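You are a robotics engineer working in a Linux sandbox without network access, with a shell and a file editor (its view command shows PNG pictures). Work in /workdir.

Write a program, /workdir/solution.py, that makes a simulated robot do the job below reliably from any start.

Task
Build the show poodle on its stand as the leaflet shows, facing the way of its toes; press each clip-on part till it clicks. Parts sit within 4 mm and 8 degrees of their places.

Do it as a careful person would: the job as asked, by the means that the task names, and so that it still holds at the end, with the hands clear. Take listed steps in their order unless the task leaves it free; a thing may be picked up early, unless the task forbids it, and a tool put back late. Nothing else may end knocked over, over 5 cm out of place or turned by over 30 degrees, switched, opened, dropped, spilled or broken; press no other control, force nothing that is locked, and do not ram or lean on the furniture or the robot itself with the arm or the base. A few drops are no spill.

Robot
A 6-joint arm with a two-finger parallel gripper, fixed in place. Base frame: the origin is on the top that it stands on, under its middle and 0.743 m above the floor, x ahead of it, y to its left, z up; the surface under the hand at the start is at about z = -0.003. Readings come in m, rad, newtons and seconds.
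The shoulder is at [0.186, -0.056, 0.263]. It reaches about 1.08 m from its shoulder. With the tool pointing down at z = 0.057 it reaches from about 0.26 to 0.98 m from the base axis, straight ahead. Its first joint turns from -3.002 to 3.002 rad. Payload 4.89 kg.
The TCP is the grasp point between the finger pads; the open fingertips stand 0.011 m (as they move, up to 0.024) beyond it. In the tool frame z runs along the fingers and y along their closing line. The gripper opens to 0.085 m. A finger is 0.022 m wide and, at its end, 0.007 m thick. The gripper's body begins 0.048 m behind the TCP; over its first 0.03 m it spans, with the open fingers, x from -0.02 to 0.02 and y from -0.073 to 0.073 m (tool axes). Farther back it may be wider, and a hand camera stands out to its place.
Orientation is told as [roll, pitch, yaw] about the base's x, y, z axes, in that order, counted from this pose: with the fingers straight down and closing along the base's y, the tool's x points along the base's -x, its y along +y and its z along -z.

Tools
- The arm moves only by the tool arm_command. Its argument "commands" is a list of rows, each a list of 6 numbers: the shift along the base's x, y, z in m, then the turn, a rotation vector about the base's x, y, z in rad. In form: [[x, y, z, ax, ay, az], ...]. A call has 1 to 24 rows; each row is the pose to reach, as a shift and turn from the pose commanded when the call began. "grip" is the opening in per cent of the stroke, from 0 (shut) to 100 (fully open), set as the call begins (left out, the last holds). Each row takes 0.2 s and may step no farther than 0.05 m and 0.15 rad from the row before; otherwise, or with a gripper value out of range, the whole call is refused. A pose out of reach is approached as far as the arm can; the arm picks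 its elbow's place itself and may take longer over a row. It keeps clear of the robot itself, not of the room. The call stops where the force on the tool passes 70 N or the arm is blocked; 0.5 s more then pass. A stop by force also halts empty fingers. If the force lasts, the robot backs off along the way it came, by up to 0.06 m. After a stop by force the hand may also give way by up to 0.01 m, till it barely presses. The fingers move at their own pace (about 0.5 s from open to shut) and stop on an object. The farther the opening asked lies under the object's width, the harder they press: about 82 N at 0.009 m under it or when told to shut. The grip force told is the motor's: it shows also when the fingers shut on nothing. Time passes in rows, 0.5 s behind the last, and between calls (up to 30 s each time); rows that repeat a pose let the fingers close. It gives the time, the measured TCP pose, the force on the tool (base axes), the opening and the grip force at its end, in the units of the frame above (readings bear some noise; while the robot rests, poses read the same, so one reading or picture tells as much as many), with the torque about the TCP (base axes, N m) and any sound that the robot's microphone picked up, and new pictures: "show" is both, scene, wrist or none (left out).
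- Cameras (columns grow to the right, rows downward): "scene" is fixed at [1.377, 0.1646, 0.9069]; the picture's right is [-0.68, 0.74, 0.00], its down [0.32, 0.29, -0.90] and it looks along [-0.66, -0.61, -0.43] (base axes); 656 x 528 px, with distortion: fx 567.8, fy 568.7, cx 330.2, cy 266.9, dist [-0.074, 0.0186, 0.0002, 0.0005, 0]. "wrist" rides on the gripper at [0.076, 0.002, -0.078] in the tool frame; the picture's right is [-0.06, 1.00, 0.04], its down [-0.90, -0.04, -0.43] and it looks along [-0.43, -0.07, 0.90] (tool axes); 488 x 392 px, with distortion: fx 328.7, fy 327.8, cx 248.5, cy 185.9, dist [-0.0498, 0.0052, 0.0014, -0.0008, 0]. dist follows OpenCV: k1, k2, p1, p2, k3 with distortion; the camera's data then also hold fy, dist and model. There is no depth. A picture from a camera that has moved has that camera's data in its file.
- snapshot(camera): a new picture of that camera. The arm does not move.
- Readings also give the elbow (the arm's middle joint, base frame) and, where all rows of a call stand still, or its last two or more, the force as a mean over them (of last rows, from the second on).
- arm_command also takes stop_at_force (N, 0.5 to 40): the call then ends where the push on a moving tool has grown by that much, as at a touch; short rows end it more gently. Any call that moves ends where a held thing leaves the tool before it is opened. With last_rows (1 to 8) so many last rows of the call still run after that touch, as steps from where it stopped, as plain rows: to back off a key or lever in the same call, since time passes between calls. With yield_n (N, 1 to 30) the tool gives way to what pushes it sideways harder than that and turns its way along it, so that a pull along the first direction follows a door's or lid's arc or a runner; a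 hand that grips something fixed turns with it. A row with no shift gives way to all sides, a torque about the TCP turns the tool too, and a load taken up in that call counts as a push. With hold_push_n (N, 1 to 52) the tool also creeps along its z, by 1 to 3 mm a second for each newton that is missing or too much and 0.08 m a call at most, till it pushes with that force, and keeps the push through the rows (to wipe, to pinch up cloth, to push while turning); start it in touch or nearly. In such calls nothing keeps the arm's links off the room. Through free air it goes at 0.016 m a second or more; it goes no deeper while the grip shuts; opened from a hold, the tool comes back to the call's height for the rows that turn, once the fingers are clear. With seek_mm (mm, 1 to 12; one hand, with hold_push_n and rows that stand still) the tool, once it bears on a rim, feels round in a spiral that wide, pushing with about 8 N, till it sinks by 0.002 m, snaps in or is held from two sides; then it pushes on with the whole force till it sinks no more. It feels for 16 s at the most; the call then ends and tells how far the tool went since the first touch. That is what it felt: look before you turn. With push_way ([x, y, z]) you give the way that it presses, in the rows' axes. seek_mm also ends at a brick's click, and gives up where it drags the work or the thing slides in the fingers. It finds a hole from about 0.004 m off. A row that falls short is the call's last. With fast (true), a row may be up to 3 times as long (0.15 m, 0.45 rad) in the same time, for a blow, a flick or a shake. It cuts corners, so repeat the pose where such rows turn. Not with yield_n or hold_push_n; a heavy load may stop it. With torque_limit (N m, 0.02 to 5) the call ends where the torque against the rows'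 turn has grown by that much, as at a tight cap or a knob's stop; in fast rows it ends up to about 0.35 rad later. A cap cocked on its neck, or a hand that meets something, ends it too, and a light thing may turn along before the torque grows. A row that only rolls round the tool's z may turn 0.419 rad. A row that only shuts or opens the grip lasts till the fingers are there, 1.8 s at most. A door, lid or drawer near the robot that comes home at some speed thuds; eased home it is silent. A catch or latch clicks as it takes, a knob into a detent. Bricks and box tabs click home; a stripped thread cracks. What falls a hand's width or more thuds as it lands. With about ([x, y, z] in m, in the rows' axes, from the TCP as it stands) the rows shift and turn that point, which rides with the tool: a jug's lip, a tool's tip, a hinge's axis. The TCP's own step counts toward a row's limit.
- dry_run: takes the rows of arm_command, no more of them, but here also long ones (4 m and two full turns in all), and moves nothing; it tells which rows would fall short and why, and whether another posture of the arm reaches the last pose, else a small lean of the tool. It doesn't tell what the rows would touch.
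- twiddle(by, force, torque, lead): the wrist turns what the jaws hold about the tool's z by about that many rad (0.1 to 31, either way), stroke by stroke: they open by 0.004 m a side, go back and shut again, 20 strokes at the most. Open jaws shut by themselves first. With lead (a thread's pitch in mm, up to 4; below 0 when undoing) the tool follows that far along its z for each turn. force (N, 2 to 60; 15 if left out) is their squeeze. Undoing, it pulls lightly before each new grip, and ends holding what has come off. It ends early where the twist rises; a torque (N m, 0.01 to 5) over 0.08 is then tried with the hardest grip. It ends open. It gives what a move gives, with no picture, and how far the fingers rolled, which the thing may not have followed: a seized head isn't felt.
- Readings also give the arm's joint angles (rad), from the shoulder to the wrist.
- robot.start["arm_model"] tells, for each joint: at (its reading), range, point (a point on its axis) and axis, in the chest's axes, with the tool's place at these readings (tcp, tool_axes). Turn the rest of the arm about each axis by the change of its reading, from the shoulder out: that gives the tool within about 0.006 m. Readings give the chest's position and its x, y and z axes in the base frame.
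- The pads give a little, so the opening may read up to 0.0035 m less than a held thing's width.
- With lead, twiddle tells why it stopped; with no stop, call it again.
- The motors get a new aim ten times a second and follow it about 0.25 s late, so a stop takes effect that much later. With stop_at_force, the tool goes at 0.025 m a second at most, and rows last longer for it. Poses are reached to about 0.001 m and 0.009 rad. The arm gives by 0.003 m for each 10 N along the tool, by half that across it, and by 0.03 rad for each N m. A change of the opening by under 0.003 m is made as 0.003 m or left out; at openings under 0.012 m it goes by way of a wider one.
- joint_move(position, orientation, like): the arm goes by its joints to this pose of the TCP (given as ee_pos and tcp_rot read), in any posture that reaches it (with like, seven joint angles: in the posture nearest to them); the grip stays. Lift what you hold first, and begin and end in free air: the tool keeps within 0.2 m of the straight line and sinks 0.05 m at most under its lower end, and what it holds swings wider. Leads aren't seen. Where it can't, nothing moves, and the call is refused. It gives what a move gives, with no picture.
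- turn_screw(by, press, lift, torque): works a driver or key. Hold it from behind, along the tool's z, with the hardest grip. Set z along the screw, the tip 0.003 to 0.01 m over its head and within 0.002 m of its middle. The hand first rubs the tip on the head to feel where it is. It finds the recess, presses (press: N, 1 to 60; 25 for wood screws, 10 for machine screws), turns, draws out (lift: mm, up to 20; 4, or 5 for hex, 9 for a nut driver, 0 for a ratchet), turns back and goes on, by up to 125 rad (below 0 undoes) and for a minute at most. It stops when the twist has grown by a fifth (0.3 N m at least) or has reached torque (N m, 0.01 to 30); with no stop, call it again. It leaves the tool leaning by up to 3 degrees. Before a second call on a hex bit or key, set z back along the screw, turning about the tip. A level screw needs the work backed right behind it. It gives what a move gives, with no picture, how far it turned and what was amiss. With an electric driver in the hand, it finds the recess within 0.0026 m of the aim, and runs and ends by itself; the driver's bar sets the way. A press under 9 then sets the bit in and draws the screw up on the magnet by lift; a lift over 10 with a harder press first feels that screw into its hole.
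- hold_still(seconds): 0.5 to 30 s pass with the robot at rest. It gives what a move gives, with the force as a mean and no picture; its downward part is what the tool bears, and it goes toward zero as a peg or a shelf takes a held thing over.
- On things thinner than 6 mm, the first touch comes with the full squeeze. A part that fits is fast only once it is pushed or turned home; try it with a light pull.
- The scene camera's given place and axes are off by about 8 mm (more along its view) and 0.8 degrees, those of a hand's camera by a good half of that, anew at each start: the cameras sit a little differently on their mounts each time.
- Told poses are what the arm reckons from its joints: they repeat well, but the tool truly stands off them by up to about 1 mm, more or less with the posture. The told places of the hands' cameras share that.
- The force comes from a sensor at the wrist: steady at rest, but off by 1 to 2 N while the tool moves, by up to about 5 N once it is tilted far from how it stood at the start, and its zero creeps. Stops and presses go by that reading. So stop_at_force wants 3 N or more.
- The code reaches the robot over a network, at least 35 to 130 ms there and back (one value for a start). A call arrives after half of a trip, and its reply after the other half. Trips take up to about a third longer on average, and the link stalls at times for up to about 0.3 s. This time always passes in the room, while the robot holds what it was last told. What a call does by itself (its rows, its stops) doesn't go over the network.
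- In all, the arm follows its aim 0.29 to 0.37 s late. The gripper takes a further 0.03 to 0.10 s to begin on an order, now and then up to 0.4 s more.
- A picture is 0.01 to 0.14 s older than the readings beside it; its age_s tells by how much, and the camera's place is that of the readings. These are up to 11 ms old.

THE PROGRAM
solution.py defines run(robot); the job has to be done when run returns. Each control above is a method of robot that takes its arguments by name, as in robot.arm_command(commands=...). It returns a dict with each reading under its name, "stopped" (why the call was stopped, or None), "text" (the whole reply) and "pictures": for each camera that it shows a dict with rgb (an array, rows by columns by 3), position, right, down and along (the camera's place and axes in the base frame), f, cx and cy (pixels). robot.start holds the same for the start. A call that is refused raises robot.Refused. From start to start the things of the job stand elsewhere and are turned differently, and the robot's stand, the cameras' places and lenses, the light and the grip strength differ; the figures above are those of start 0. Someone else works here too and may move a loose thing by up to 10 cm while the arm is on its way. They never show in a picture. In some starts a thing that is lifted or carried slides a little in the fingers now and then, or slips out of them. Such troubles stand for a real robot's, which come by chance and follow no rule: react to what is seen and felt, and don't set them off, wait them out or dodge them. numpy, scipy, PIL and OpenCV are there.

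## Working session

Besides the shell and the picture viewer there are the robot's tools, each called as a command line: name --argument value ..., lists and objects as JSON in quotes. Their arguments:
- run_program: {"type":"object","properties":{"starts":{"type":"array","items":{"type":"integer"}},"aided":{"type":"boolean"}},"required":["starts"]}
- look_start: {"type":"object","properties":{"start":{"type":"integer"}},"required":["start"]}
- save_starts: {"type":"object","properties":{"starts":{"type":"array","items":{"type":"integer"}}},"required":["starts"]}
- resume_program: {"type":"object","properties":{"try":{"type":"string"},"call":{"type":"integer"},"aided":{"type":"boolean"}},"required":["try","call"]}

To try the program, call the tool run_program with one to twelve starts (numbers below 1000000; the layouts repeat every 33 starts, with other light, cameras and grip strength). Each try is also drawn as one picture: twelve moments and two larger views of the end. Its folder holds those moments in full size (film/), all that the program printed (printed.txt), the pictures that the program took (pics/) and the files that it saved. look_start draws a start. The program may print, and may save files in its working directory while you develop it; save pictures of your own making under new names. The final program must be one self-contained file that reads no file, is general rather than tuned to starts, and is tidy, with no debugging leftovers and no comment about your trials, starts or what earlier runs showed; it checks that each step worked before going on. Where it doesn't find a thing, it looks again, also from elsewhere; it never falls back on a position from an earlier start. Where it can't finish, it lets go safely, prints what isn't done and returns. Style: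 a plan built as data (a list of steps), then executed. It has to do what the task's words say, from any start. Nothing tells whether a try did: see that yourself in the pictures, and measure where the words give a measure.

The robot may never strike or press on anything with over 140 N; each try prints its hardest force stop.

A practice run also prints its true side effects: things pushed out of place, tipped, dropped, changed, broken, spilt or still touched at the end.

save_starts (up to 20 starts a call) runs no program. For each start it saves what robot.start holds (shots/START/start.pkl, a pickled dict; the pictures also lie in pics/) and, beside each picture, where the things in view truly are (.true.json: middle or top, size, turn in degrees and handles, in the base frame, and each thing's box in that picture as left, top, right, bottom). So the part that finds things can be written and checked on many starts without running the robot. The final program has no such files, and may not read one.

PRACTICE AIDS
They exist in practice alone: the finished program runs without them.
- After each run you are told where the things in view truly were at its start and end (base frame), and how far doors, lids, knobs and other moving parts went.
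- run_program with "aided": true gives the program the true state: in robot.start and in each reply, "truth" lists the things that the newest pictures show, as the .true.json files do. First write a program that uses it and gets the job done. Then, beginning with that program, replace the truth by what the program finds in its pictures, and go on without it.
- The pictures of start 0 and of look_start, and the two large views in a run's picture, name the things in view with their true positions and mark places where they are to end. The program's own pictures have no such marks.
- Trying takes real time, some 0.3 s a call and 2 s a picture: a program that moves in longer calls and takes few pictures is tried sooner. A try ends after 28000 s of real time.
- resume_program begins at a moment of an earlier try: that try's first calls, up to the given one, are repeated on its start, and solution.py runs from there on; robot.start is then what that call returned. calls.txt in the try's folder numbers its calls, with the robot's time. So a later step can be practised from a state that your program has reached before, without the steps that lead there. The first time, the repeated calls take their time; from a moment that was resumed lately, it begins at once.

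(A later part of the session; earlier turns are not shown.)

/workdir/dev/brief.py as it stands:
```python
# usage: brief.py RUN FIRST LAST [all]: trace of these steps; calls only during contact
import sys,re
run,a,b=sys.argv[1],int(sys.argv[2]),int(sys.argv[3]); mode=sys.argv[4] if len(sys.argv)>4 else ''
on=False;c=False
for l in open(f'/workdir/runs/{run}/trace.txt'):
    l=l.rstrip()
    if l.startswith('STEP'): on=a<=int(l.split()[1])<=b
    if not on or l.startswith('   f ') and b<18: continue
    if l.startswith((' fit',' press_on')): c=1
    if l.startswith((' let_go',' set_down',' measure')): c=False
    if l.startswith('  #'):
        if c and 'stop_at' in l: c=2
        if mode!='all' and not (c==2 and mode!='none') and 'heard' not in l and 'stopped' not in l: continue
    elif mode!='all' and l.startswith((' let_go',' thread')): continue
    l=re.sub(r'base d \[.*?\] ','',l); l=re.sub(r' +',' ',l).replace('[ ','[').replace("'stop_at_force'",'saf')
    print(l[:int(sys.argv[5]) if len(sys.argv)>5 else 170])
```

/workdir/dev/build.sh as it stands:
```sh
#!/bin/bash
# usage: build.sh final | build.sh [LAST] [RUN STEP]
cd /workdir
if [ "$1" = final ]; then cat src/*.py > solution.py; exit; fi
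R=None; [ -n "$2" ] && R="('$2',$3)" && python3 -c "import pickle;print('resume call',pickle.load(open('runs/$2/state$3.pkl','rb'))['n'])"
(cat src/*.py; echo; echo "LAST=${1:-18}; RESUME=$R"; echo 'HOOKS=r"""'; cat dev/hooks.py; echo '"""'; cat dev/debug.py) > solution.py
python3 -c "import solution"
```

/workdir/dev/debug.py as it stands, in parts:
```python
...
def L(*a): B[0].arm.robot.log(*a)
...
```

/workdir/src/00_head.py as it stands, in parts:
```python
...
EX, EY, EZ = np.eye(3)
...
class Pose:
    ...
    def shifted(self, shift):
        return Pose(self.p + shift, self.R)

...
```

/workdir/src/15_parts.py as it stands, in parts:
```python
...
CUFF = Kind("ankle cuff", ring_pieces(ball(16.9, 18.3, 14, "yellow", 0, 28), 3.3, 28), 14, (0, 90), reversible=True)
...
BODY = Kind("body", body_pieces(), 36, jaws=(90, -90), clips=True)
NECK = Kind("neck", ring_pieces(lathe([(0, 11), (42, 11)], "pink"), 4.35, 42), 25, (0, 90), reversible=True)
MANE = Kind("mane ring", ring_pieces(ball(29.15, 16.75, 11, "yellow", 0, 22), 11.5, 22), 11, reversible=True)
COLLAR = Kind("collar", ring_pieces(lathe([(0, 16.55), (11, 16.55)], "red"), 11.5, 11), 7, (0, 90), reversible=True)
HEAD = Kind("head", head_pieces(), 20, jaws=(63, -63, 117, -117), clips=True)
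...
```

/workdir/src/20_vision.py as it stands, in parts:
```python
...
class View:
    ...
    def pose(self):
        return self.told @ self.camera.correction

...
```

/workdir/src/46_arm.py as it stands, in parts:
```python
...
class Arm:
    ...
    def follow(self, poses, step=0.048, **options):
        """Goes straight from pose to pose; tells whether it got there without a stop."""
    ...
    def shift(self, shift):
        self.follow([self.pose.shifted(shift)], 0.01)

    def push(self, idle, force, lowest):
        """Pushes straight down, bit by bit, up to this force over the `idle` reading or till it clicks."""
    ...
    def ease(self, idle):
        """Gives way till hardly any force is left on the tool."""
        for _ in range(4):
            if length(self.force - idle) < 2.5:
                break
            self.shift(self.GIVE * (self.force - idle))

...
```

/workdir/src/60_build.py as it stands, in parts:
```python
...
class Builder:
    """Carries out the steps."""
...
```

resume_program --try "015_start0" --call 1217 --aided true

```text
start 0: the program ran to its end; ended at 2183 s after 153 calls; force stops 0; side effects: none; picture: runs/016_start0/film.png
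truly, at the start (base frame, m): poodle stand middle [0.265, -0.501, 0.035], turned -64.0 degrees; ankle cuff middle [0.19, -0.93, 0.01], turned -118.0 degrees; ankle cuff middle [0.286, -0.845, 0.018], turned -71.0 degrees; ankle cuff middle [0.185, -0.82, 0.018], turned -35.0 degrees; ankle cuff middle [0.254, -0.68, 0.018], turned -95.0 degrees; poodle body middle [0.348, -0.786, 0.055], turned 0.0 degrees; poodle neck middle [0.395, -0.321, 0.024], turned -88.0 degrees; mane ring middle [0.439, -0.197, 0.015], turned -165.0 degrees; model collar middle [0.288, -0.176, 0.01], turned -2.0 degrees; foreleg middle [0.192, -0.648, 0.016], turned -112.0 degrees; foreleg middle [0.093, -0.749, 0.007], turned -102.0 degrees; hind leg middle [0.159, -0.793, 0.018], turned -61.0 degrees; hind leg middle [0.05, -0.856, 0.01], turned -46.0 degrees; poodle head middle [0.342, -0.24, 0.029], turned -20.0 degrees; poodle ear middle [0.171, -0.181, 0.008], turned -29.0 degrees; poodle ear middle [0.322, -0.319, 0.015], turned 55.0 degrees
truly, at the end (base frame, m): poodle stand middle [0.265, -0.501, 0.035], turned -64.0 degrees; ankle cuff middle [0.226, -0.462, 0.04], turned 36.0 degrees; ankle cuff middle [0.272, -0.554, 0.04], turned -103.0 degrees; ankle cuff middle [0.302, -0.54, 0.04], turned 63.0 degrees; ankle cuff middle [0.257, -0.448, 0.04], turned -129.0 degrees; poodle body middle [0.265, -0.502, 0.165], turned -64.0 degrees; poodle neck middle [0.289, -0.549, 0.184], turned -109.0 degrees; mane ring middle [0.289, -0.549, 0.175], turned 117.0 degrees; model collar middle [0.288, -0.55, 0.19], turned -35.0 degrees; foreleg middle [0.302, -0.54, 0.088], turned 2.0 degrees; foreleg middle [0.272, -0.554, 0.088], turned 22.0 degrees; hind leg middle [0.257, -0.448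, 0.088], turned -14.0 degrees; poodle head middle [0.295, -0.562, 0.228], turned -64.0 degrees; poodle ear middle [0.258, -0.563, 0.225], turned 26.0 degrees; poodle ear middle [0.319, -0.534, 0.225], turned -17.0 degrees; topknot middle [0.289, -0.549, 0.255], turned 121.0 degrees
```

```bash
cd /workdir && python3 dev/brief.py 016_start0 16 18 | head -120
```

```text
STEP 16 tail call 1218 t 0 cpu 0
 measure tail [367. -186.6 10.8] moved [0.1 0.1 0.3] tilt 92 err [0. -0.6 -0.2] truetilt 91 like 1.00 views 2
 grasp w12.6 o28.6 m-7.6 tilt0 slant91 2
 gap 12.0/82 True
 load d [0.3 0.2 -0.2] rot [0. 2. 0.5] slant 93.1 agree 0.85 err [0.2 0.3 0.9] truetilt 92
 fit
 set_down
 load d [0.1 -0.2 -0.3] rot [0. 0.7 0.1] slant 93.9 agree 0.85 err [0.8 0.2 0.9] truetilt 89
 #1242 t1963 7 [0. -0.2 -5.4] {saf: 3} -> [391.1 -242.2 32.4] F [-0.6, -0.4, 0.7] gap 12.0/82 {'stopped': 'row 5:force'}
 measure tail [392.2 -245.9 11.3] moved [-0.2 -0.9 -1.4] tilt 91 err [0.2 -0.9 0.3] truetilt 91 like 0.92 views 2
 grasp w12.3 o28.3 m-3.8 tilt25 slant66 1
 gap 10.7/82 True
 load d [0.2 0. 0.8] rot [-0. -0.1 -0.1] slant 66.3 agree 1.00 err [0.2 -0.5 -0.6] truetilt 92
 fit
 set_down
 load d [-0.1 0.1 -0.5] rot [0. -0.5 0.1] slant 66.8 agree 1.00 err [-0.3 0.5 0.2] truetilt 0
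 home [414.8 -255.6 34.5]
 #1266 t2012 7 [-0.5 0.1 -5.7] {saf: 3} -> [413.9 -255.6 33.7] F [-2.0, -1.2, -0.8] gap 10.7/82 {'stopped': 'row 7:force'}
 measure tail [391.3 -255.6 27.1] moved [0.1 -0.3 0.5] tilt 0 err [0.3 -0.6 1.1] truetilt 0 like 0.98 views 2
 grasp w12.4 o28.4 m7.9 tilt0 slant0 0
 gap 12.0/82 True
 load d [0.1 -0. 0.3] rot [0.1 -0.1 -0. ] slant 0.1 agree 1.00 err [0.3 -0.6 0.7] truetilt 0
 fit
 load d [-0.3 0.1 0.1] rot [0. -0.6 -0. ] slant 0.6 agree 1.00 err [0.2 0.1 0.4] truetilt 0
 model d [-0.6 -0. 0. ] yaw -0.31 agree 0.86 True err [-0.2 -0.5 1.8] truetilt 0 headyaw -63.8 [-64.0]
 home [237.3 -444.5 200.7]
 load d [0.1 0.2 -0.1] rot [-0.1 0.3 -0. ] slant 0.3 agree 0.81 err [-0.5 -0.5 0.6] truetilt 1
 model d [-0.1 0.1 0. ] yaw -0.05 agree 0.87 True err [-0.2 -0.4 1.8] truetilt 0 headyaw -63.9 [-64.0]
 home [237.3 -444.3 200.7]
 #1294 t2060 8 [-0.3 0. -9.2] {saf: 6} -> [237.4 -444.5 206.8] F [-0.8, -0.3, -0.3] gap 12.0/82
 #1295 t2061 3 [0. 0. -4.1] {saf: 12} -> [237.3 -444.5 202.8] F [-0.9, -0.3, -0.1] gap 12.0/81
 #1296 t2062 2 [-0. 0. -2.7] -> [237.5 -444.6 201.9] F [-1.1, 0.6, 5.7] gap 12.0/82
 #1297 t2063 2 [-0.1 0.2 -2.7] -> [237.2 -444.7 201.7] F [-1.2, 2.3, 10.4] gap 12.0/82
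 #1298 t2064 2 [-0.1 0.4 -2.7] -> [236.9 -444.4 200.8] F [1.3, 2.2, 17.5] gap 12.0/82 {'heard': 'snap'}
 #1299 t2066 2 [0.3 0.4 6.6] -> [237.2 -443.7 200.9] F [-0.7, -1.7, 0.4] gap 12.0/82
 seated tail d [0.3 0.5 0.2] rot [-0. 0. -0.4]
STEP 17 pompom call 1307 t 2077 cpu 23
 measure pompom [266.3 -251.8 16.7] moved [0.6 -0.7 1.9] tilt 0 like 0.90 views 4
 grasp w27.0 o43.0 m7.9 tilt0 slant1 0
 gap 23.5/47 True
 load d [0.3 0.5 -0.3] rot [0. 0. -0.] slant 1.2 agree 0.89 err [1. -0.3 0.3] truetilt 0
 fit
 load d [-0.4 -0.3 0.3] rot [0. 0. 0.] slant 1.2 agree 0.95
 model d [0.2 0.1 0. ] yaw -0.13 agree 0.85 True err [-0. -0.3 1.8] truetilt 0 headyaw -64.0 [-64.0]
 home [236.6 -443.8 224.2]
 load d [0.3 0.3 -0. ] rot [-0. 0. 0.] slant 1.2 agree 0.92
 model d [0. -0.2 0. ] yaw 0.05 agree 0.88 True err [-0. -0.5 1.8] truetilt 0 headyaw -64.0 [-64.0]
 home [236.4 -443.7 224.2]
 #1345 t2145 8 [-0.3 0.8 -9.1] {saf: 6} -> [235.8 -443.9 228.1] F [-1.0, -1.1, -0.1] gap 26.7/61
 #1346 t2146 2 [-0.1 -0.1 -2.7] -> [235.9 -443.9 225.7] F [-0.8, -1.2, 1.2] gap 26.7/61
 #1347 t2148 2 [-0. -0.1 -2.7] -> [235.7 -444. 224.2] F [-0.9, -0.3, 4.9] gap 26.7/61 {'heard': 'snap'}
 #1348 t2149 2 [-0. 0. 1.9] -> [235.6 -444. 224.2] F [-0.5, -0.7, 0.4] gap 26.7/60
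 seated pompom d [-0.3 0.5 0.7] rot [0. -0. -1.2]
 f stand [-0.1 -0.3 -0.2] d [-0.2 -0.2 -0.2] tilt 0.1 agree 0.83 err [-0. -0.5 1.8] truetilt 0
 f ankle cuff [-55. 17.3 32.5] d [-0.7 -0.2 0.1] tilt 0.3 agree 0.96 err [0.3 -0.2 0.3] truetilt 0
 f ankle cuff [-55.5 -18.9 33. ] d [-0.8 0. 0.6] tilt 0.7 agree 0.98 err [1.2 -1.1 0.3] truetilt 0
 f ankle cuff [55.3 17.4 32.4] d [-0.3 -0.6 -0. ] tilt 0.2 agree 0.99 err [0.8 0. 0.4] truetilt 0
 f ankle cuff [54.8 -18.2 32.5] d [-0.2 0.1 0.1] tilt 0.2 agree 0.98 err [0.7 -0.9 0.4] truetilt 0
 f hind leg [-55.2 17.6 61.1] d [-0.5 0.3 0.7] tilt 0.6 agree 0.87 err [0.3 -0.1 -0. ] truetilt 0
 f hind leg [-55.5 -18.3 61.2] d [-0.4 0.3 0.8] tilt 0.2 agree 0.84 err [-29.8 -15. -0. ] truetilt 0
 f foreleg [54.9 17.6 60.8] d [-0.3 -0.1 0.4] tilt 0.2 agree 0.85 err [0.7 0.1 0.1] truetilt 0
 f foreleg [54.8 -18.4 60.5] d [-0.2 0.2 0.1] tilt 0.4 agree 0.85 err [0.6 -0.8 0.1] truetilt 0
 f body [-0.8 0.4 122. ] d [-0.6 0.4 -0.2] tilt 0.8 agree 0.83 err [0.3 -0.1 -0.1] truetilt 0
 f neck [57.1 -0.4 179.5] d [-0.7 0.5 -0. ] tilt 0.1 agree 0.44 err [-0.1 -0.8 0.2] truetilt 0
 f mane ring [57. 0.5 179.7] d [-0.1 0.6 0.1] tilt 2.0 agree 0.94 err [-0.1 -0.8 -0.2] truetilt 0
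 f collar [57.8 -0.5 202.2] d [-0.4 -0.2 0.6] tilt 1.3 agree 0.81 err [0.9 0.2 0.2] truetilt 0
 f head [57.3 0.4 222.1] d [-0.6 0.5 0.5] tilt 0.5 agree 0.71 err [1.4 -2.1 -0.1] truetilt 0
 f ear [57.4 36.1 224.7] d [-0.7 0.6 0.7] tilt 0.4 agree 0.96 err [0.6 -1. -1.1] truetilt 0
 f ear [56.4 -35.9 224.8] d [-0.9 1.1 0.7] tilt 0.4 agree 0.89 err [1.3 -1.5 -1.1] truetilt 0
 f topknot [57.1 0.2 262.3] d [-0.8 0.6 1. ] tilt 0.9 agree 0.94 err [0.4 -0.7 -1.2] truetilt 0
 f tail [-69. 0.3 178.7] d [-0.5 0.5 -1.1] tilt 0.3 agree 0.98
 f pompom [-69. -0.1 216.3] d [-0.7 0.2 0.4] tilt 0.8 agree 0.87
END call 1370 t 2183 cpu 33
```

View /workdir/runs/016_start0/film.png

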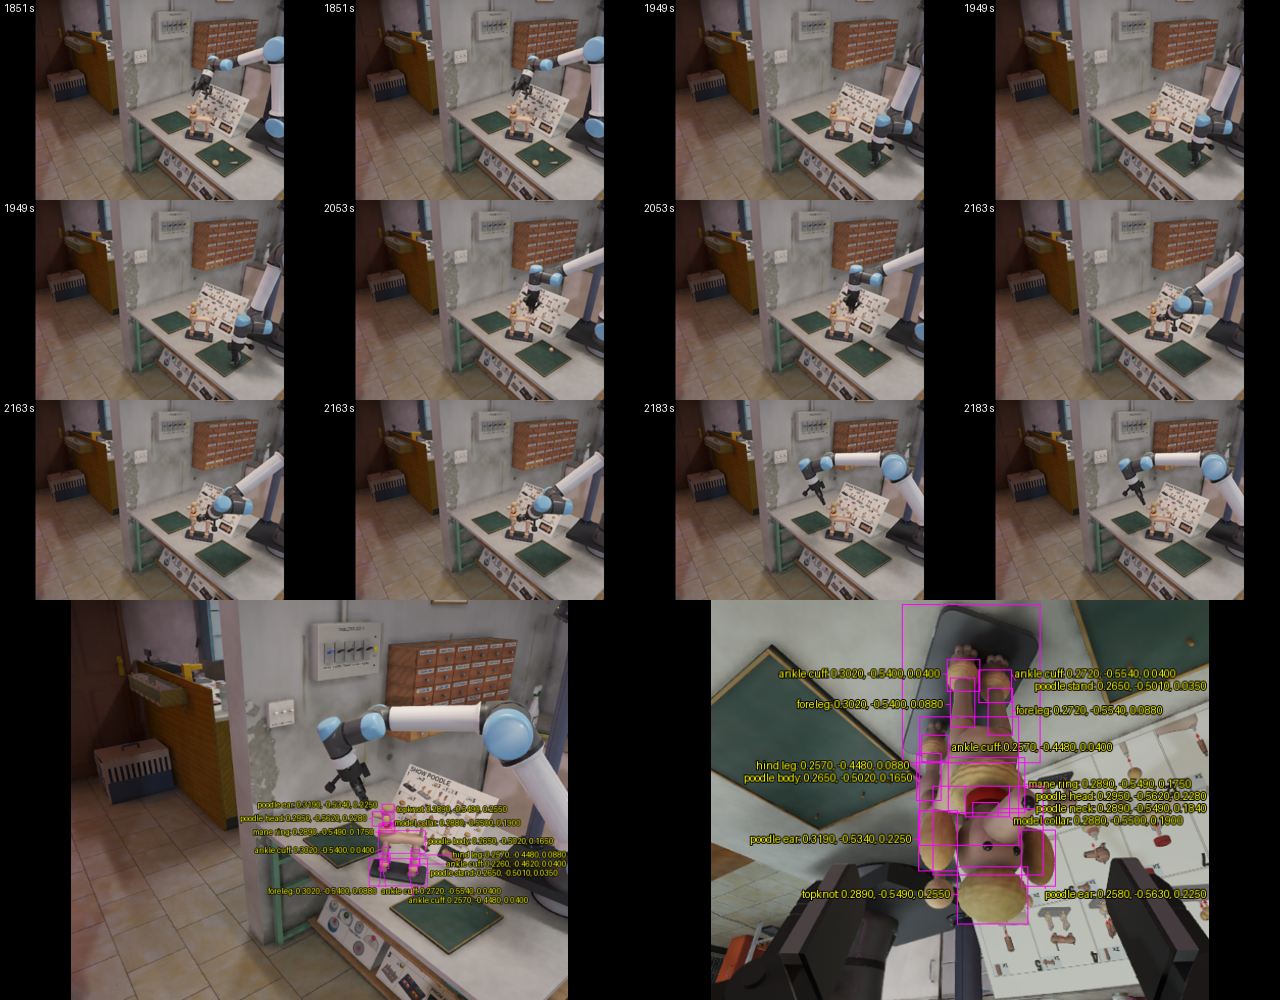

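```bash
cd /workdir && for r in 010 011 012; do python3 dev/brief.py ${r}_start0 8 11 2>/dev/null | grep -v "load d\|model d\|home" | cut -c1-140; done | head -90
```

```text
STEP 8 body call 553 t 896 cpu 15
 measure body [347.8 -786.6 55.8] moved [-0.2 -0.4 -0.1] tilt 4 err [-0.2 -0.6 0.8] truetilt 4 like 0.93 views 2
 grasps 41 ['w47.9 o63.9 m7.8 tilt4 slant0'] cpu 0.7
 fit
 #581 t937 9 [-0.1 -0.3 -11.1] {saf: 6} -> [264.4 -502.1 163.4] F [2.1, -3.5, 0.2] gap 48.0/70
 #582 t938 2 [0.4 -0.5 0.3] -> [264.5 -502.3 163.3] F [0.5, -1.4, -0.2] gap 48.0/69
 #583 t940 2 [0. 0. -2.1] {saf: 12} -> [264.7 -502.5 160.8] F [-0.1, -1.0, -0.7] gap 48.0/69
 #584 t941 2 [0. -0.1 -2.7] -> [264.7 -502.5 160. ] F [-0.2, 0.0, 2.5] gap 48.0/70
 #585 t942 2 [0. 0. -2.7] -> [264.7 -502.4 159.2] F [-0.7, 2.0, 8.3] gap 48.0/69
 #586 t943 2 [-0. 0.3 -2.7] -> [264.5 -502.5 158.7] F [1.2, 3.4, 12.6] gap 48.0/70
 #587 t944 2 [0.2 0.5 -2.7] -> [264.7 -502.4 158.6] F [0.2, 2.5, 18.1] gap 48.0/70
 #588 t945 2 [0.1 0.4 -2.7] -> [264.7 -502.5 158.6] F [-0.3, 4.7, 26.4] gap 48.0/70
 #589 t946 2 [0. 0.7 -2.7] -> [264.8 -502.5 158.6] F [-0.6, 6.0, 31.4] gap 48.0/71
 #590 t948 2 [-0. 0.9 -2.7] -> [264.8 -502.5 158.5] F [-0.8, 3.9, 37.5] gap 48.0/70
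 #591 t949 2 [-0.1 0.6 -2.7] -> [264.8 -502.5 158.5] F [0.6, 4.6, 44.5] gap 48.0/70
 #592 t950 2 [0.1 0.7 -2.7] -> [264.8 -502.4 158.4] F [-1.9, 4.4, 48.5] gap 48.0/71
 #593 t951 2 [-0.2 0.7 -2.2] -> [264.7 -502.4 158.4] F [-0.5, 4.4, 55.5] gap 48.0/71
 #594 t953 4 [-0. 0.7 21.3] -> [265. -500.7 158.7] F [1.8, -12.2, 1.2] gap 48.0/70
 #595 t954 2 [0.3 -1.8 0.7] -> [265.1 -501.1 158.6] F [0.5, -6.5, 2.2] gap 48.0/69
 #596 t955 2 [0.1 -0.9 1.1] -> [264.9 -501.3 158.8] F [0.0, -3.7, 1.2] gap 48.0/70
 #597 t956 2 [0.1 -0.5 0.7] -> [264.9 -501.4 159. ] F [0.2, -4.7, -0.9] gap 48.0/69
STEP 9 neck call 599 t 960 cpu 17
 measure neck [394.8 -321.4 24. ] moved [-0.1 0.7 -0.1] tilt 0 err [-0.2 -0.4 0. ] truetilt 0 like 0.98 views 2
 grasps 379 ['w20.3 o36.3 m7.9 tilt0 slant0'] cpu 4.7
 fit
 #625 t1002 9 [-0.3 -0.6 -10.9] {saf: 6} -> [288.9 -550.1 252.2] F [-0.4, -0.1, 0.1] gap 19.2/75
 #626 t1006 16 [0. 0. -44.9] {saf: 12} -> [288.8 -550.5 207.2] F [-0.1, -0.1, 0.4] gap 19.2/75
 #627 t1007 2 [0. 0. -1.1] -> [288.6 -550.4 206.3] F [-0.3, -0.2, 0.6] gap 19.2/76
 #628 t1008 2 [-0. 0. -1.1] -> [288.7 -550.3 205.4] F [0.0, -0.9, 0.2] gap 19.2/75
 #629 t1009 2 [0. -0.1 -1.1] -> [288.7 -550.3 204.2] F [-0.3, -0.5, 0.0] gap 19.2/75
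 #630 t1010 2 [-0. -0. -1.1] -> [288.8 -550.4 203.2] F [-0.2, -0.2, 2.4] gap 19.2/76
 #631 t1011 2 [-0. 0. -1.1] -> [288.8 -550.6 203.2] F [0.0, 0.5, 4.3] gap 19.2/75
 #632 t1012 2 [0. 0.1 1.9] -> [289.3 -550.1 203.2] F [-0.1, -0.3, -0.1] gap 19.2/74
STEP 10 mane ring call 634 t 1016 cpu 23
 measure mane ring [439.5 -196.9 15.4] moved [-0. 0.5 0.6] tilt 0 err [0.5 0.1 0.4] truetilt 0 like 0.99 views 2
 grasps 236 ['w53.9 o63.9 m7.6 tilt0 slant0'] cpu 3.3
 TROUBLE the fingers did not close on the mane ring
 measure mane ring [439.3 -197.2 15.3] moved [-0.2 -0.4 -0.1] tilt 1 err [0.3 -0.2 0.3] truetilt 0 like 0.98 views 2
 grasps 218 ['w54.2 o64.2 m7.3 tilt1 slant0'] cpu 2.9
 TROUBLE the fingers did not close on the mane ring
 measure mane ring [440.1 -197.4 15.4] moved [0.7 -0.2 0.1] tilt 0 err [0.1 -0.4 0.4] truetilt 0 like 0.98 views 2
 grasps 245 ['w54.2 o64.2 m7.5 tilt0 slant0'] cpu 3.5
 TROUBLE the fingers did not close on the mane ring
 measure mane ring [440.4 -197.4 15.2] moved [0.5 0.1 -0.1] tilt 1 err [0.4 -0.4 0.2] truetilt 0 like 0.99 views 2
 grasps 213 ['w54.2 o70.2 m7.4 tilt1 slant0'] cpu 3.1
 TROUBLE the fingers did not close on the mane ring
 measure mane ring [440.9 -197.8 15.3] moved [0.5 -0.3 -0. ] tilt 0 err [-0.1 0.2 0.3] truetilt 0 like 0.98 views 2
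 grasps 247 ['w54.0 o70.0 m7.3 tilt0 slant0'] cpu 3.4
 TROUBLE the fingers did not close on the mane ring
 measure mane ring [440.7 -197.8 15.3] moved [-0. 0. -0.1] tilt 0 err [-0.3 0.2 0.3] truetilt 0 like 0.99 views 2
 grasps 230 ['w53.9 o69.9 m7.4 tilt0 slant0'] cpu 3.3
 TROUBLE the fingers did not close on the mane ring
 measure mane ring [440.8 -198. 15. ] moved [-0. -0.2 -0.2] tilt 1 err [-0.2 0. 0. ] truetilt 0 like 0.98 views 2
 grasps 232 ['w54.0 o70.0 m7.2 tilt1 slant0'] cpu 3.6
 TROUBLE the fingers did not close on the mane ring
 measure mane ring [441.2 -198. 15.3] moved [0.5 -0.1 0.3] tilt 0 err [0.2 0. 0.3] truetilt 0 like 0.98 views 2
 grasps 236 ['w54.0 o70.0 m7.3 tilt0 slant0'] cpu 3.8
 TROUBLE the fingers did not close on the mane ring
 measure mane ring [441.9 -198.6 15.2] moved [0.8 -0.6 -0.1] tilt 1 err [-0.1 -0.6 0.2] truetilt 0 like 0.98 views 2
 grasps 206 ['w53.9 o69.9 m7.4 tilt1 slant0'] cpu 3.2
 TROUBLE the fingers did not close on the mane ring
 measure mane ring [442.8 -198.6 15.1] moved [0.8 0. -0.1] tilt 1 err [-0.2 -0.6 0.1] truetilt 0 like 0.98 views 2
 grasps 229 ['w54.2 o70.2 m7.2 tilt1 slant0'] cpu 3.5
 TROUBLE the fingers did not close on the mane ring
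 measure mane ring [443.1 -198.5 15.2] moved [0.3 0.1 -0. ] tilt 0 err [0.1 -0.5 0.2] truetilt 0 like 0.97 views 2
 grasps 232 ['w54.0 o70.0 m7.3 tilt0 slant0'] cpu 3.7
 TROUBLE the fingers did not close on the mane ring
 measure mane ring [442.8 -198.6 15.3] moved [-0.2 -0.1 0.1] tilt 0 err [-0.2 -0.6 0.3] truetilt 0 like 0.96 views 2
 grasps 242 ['w53.9 o69.9 m7.4 tilt0 slant0'] cpu 3.8
 TROUBLE the fingers did not close on the mane ring
 TROUBLE the fingers did not close on the mane ring
Traceback (most recent call last):
 File "solution.py", line 1667, in run
 real_run(spy)
 ~~~~~~~~^^^^^
 File "solution.py", line 1554, in run
 builder.carry_out(step)
 ~~~~~~~~~~~~~~~~~^^^^^^
 File "solution.py", line 1635, in g
 r = f(self, *a, **k)
 File "solution.py", line 1412, in carry_out
 raise Trouble(reason)
<run_path>.Trouble: the fingers did not close on the mane ring

END call 824 t 1337 cpu 75
STEP 10 mane ring call 635 t 0 cpu 0
 measure mane ring [439.3 -197. 15.3] moved [-0.2 0.5 0.6] tilt 0 err [0.3 0. 0.3] truetilt 0 like 0.99 views 2
 grasps 236 ['w53.9 o63.9 m7.6 tilt0 slant0'] cpu 3.7
 fit
 set_down
```

```bash
cd /workdir && sed -i 's|cat dev/hooks.py; echo|cat dev/hooks.py $EXTRA; echo|' dev/build.sh && cat > /tmp/extra.py <<'EOF'
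for _k in (CUFF, NECK, MANE, COLLAR): _k.clips = True
_lg = Builder.let_go
def _pull(self, opening):
    a = self.arm
    if a.load.kind in (BODY, NECK, HEAD) and a.pose.p[2] > .12:
        L(' fit PULL'); a.follow([a.pose.shifted(.0002 * EZ)], .01, stop_at_force=10); p = a.pose
        for i in range(5): a.shift(0.001 * EZ)
        a.follow([p], .002); idle = a.force * [1, 1, 0]; a.push(idle, 30, p.p[2] - .004); a.ease(idle)
    return _lg(self, opening)
Builder.let_go = _pull
EOF
EXTRA=/tmp/extra.py dev/build.sh 13 010_start0 8
```

```text
resume call 553
```

resume_program --try "010_start0" --call 553 --aided true

```text
start 0: the program ran to its end; ended at 1488 s after 416 calls; force stops 1, the hardest at 74 N; side effects: none; picture: runs/017_start0/film.png
truly, at the start (base frame, m): poodle stand middle [0.265, -0.501, 0.035], turned -64.0 degrees; ankle cuff middle [0.19, -0.93, 0.01], turned -118.0 degrees; ankle cuff middle [0.286, -0.845, 0.018], turned -71.0 degrees; ankle cuff middle [0.185, -0.82, 0.018], turned -35.0 degrees; ankle cuff middle [0.254, -0.68, 0.018], turned -95.0 degrees; poodle body middle [0.348, -0.786, 0.055], turned 0.0 degrees; poodle neck middle [0.395, -0.321, 0.024], turned -88.0 degrees; mane ring middle [0.439, -0.197, 0.015], turned -165.0 degrees; model collar middle [0.288, -0.176, 0.01], turned -2.0 degrees; foreleg middle [0.192, -0.648, 0.016], turned -112.0 degrees; foreleg middle [0.093, -0.749, 0.007], turned -102.0 degrees; hind leg middle [0.159, -0.793, 0.018], turned -61.0 degrees; hind leg middle [0.05, -0.856, 0.01], turned -46.0 degrees; poodle head middle [0.342, -0.24, 0.029], turned -20.0 degrees; poodle ear middle [0.171, -0.181, 0.008], turned -29.0 degrees; poodle ear middle [0.322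, -0.319, 0.015], turned 55.0 degrees
truly, at the end (base frame, m): poodle stand middle [0.265, -0.501, 0.035], turned -63.0 degrees; ankle cuff middle [0.227, -0.462, 0.04], turned 36.0 degrees; ankle cuff middle [0.273, -0.554, 0.04], turned -103.0 degrees; ankle cuff middle [0.303, -0.54, 0.04], turned 63.0 degrees; ankle cuff middle [0.257, -0.448, 0.04], turned -129.0 degrees; poodle body middle [0.265, -0.502, 0.165], turned -63.0 degrees; poodle neck middle [0.288, -0.548, 0.184], turned -80.0 degrees; mane ring middle [0.287, -0.547, 0.175], turned -125.0 degrees; model collar middle [0.288, -0.548, 0.19], turned 36.0 degrees; foreleg middle [0.303, -0.539, 0.088], turned 2.0 degrees; foreleg middle [0.273, -0.554, 0.088], turned 22.0 degrees; hind leg middle [0.257, -0.448, 0.088], turned -14.0 degrees; hind leg middle [0.227, -0.463, 0.088], turned -12.0 degrees; poodle head middle [0.295, -0.562, 0.228], turned -64.0 degrees; poodle ear middle [0.171, -0.181, 0.008], turned -29.0 degrees; poodle ear middle [0.322, -0.32, 0.015], turned 55.0 degrees
```

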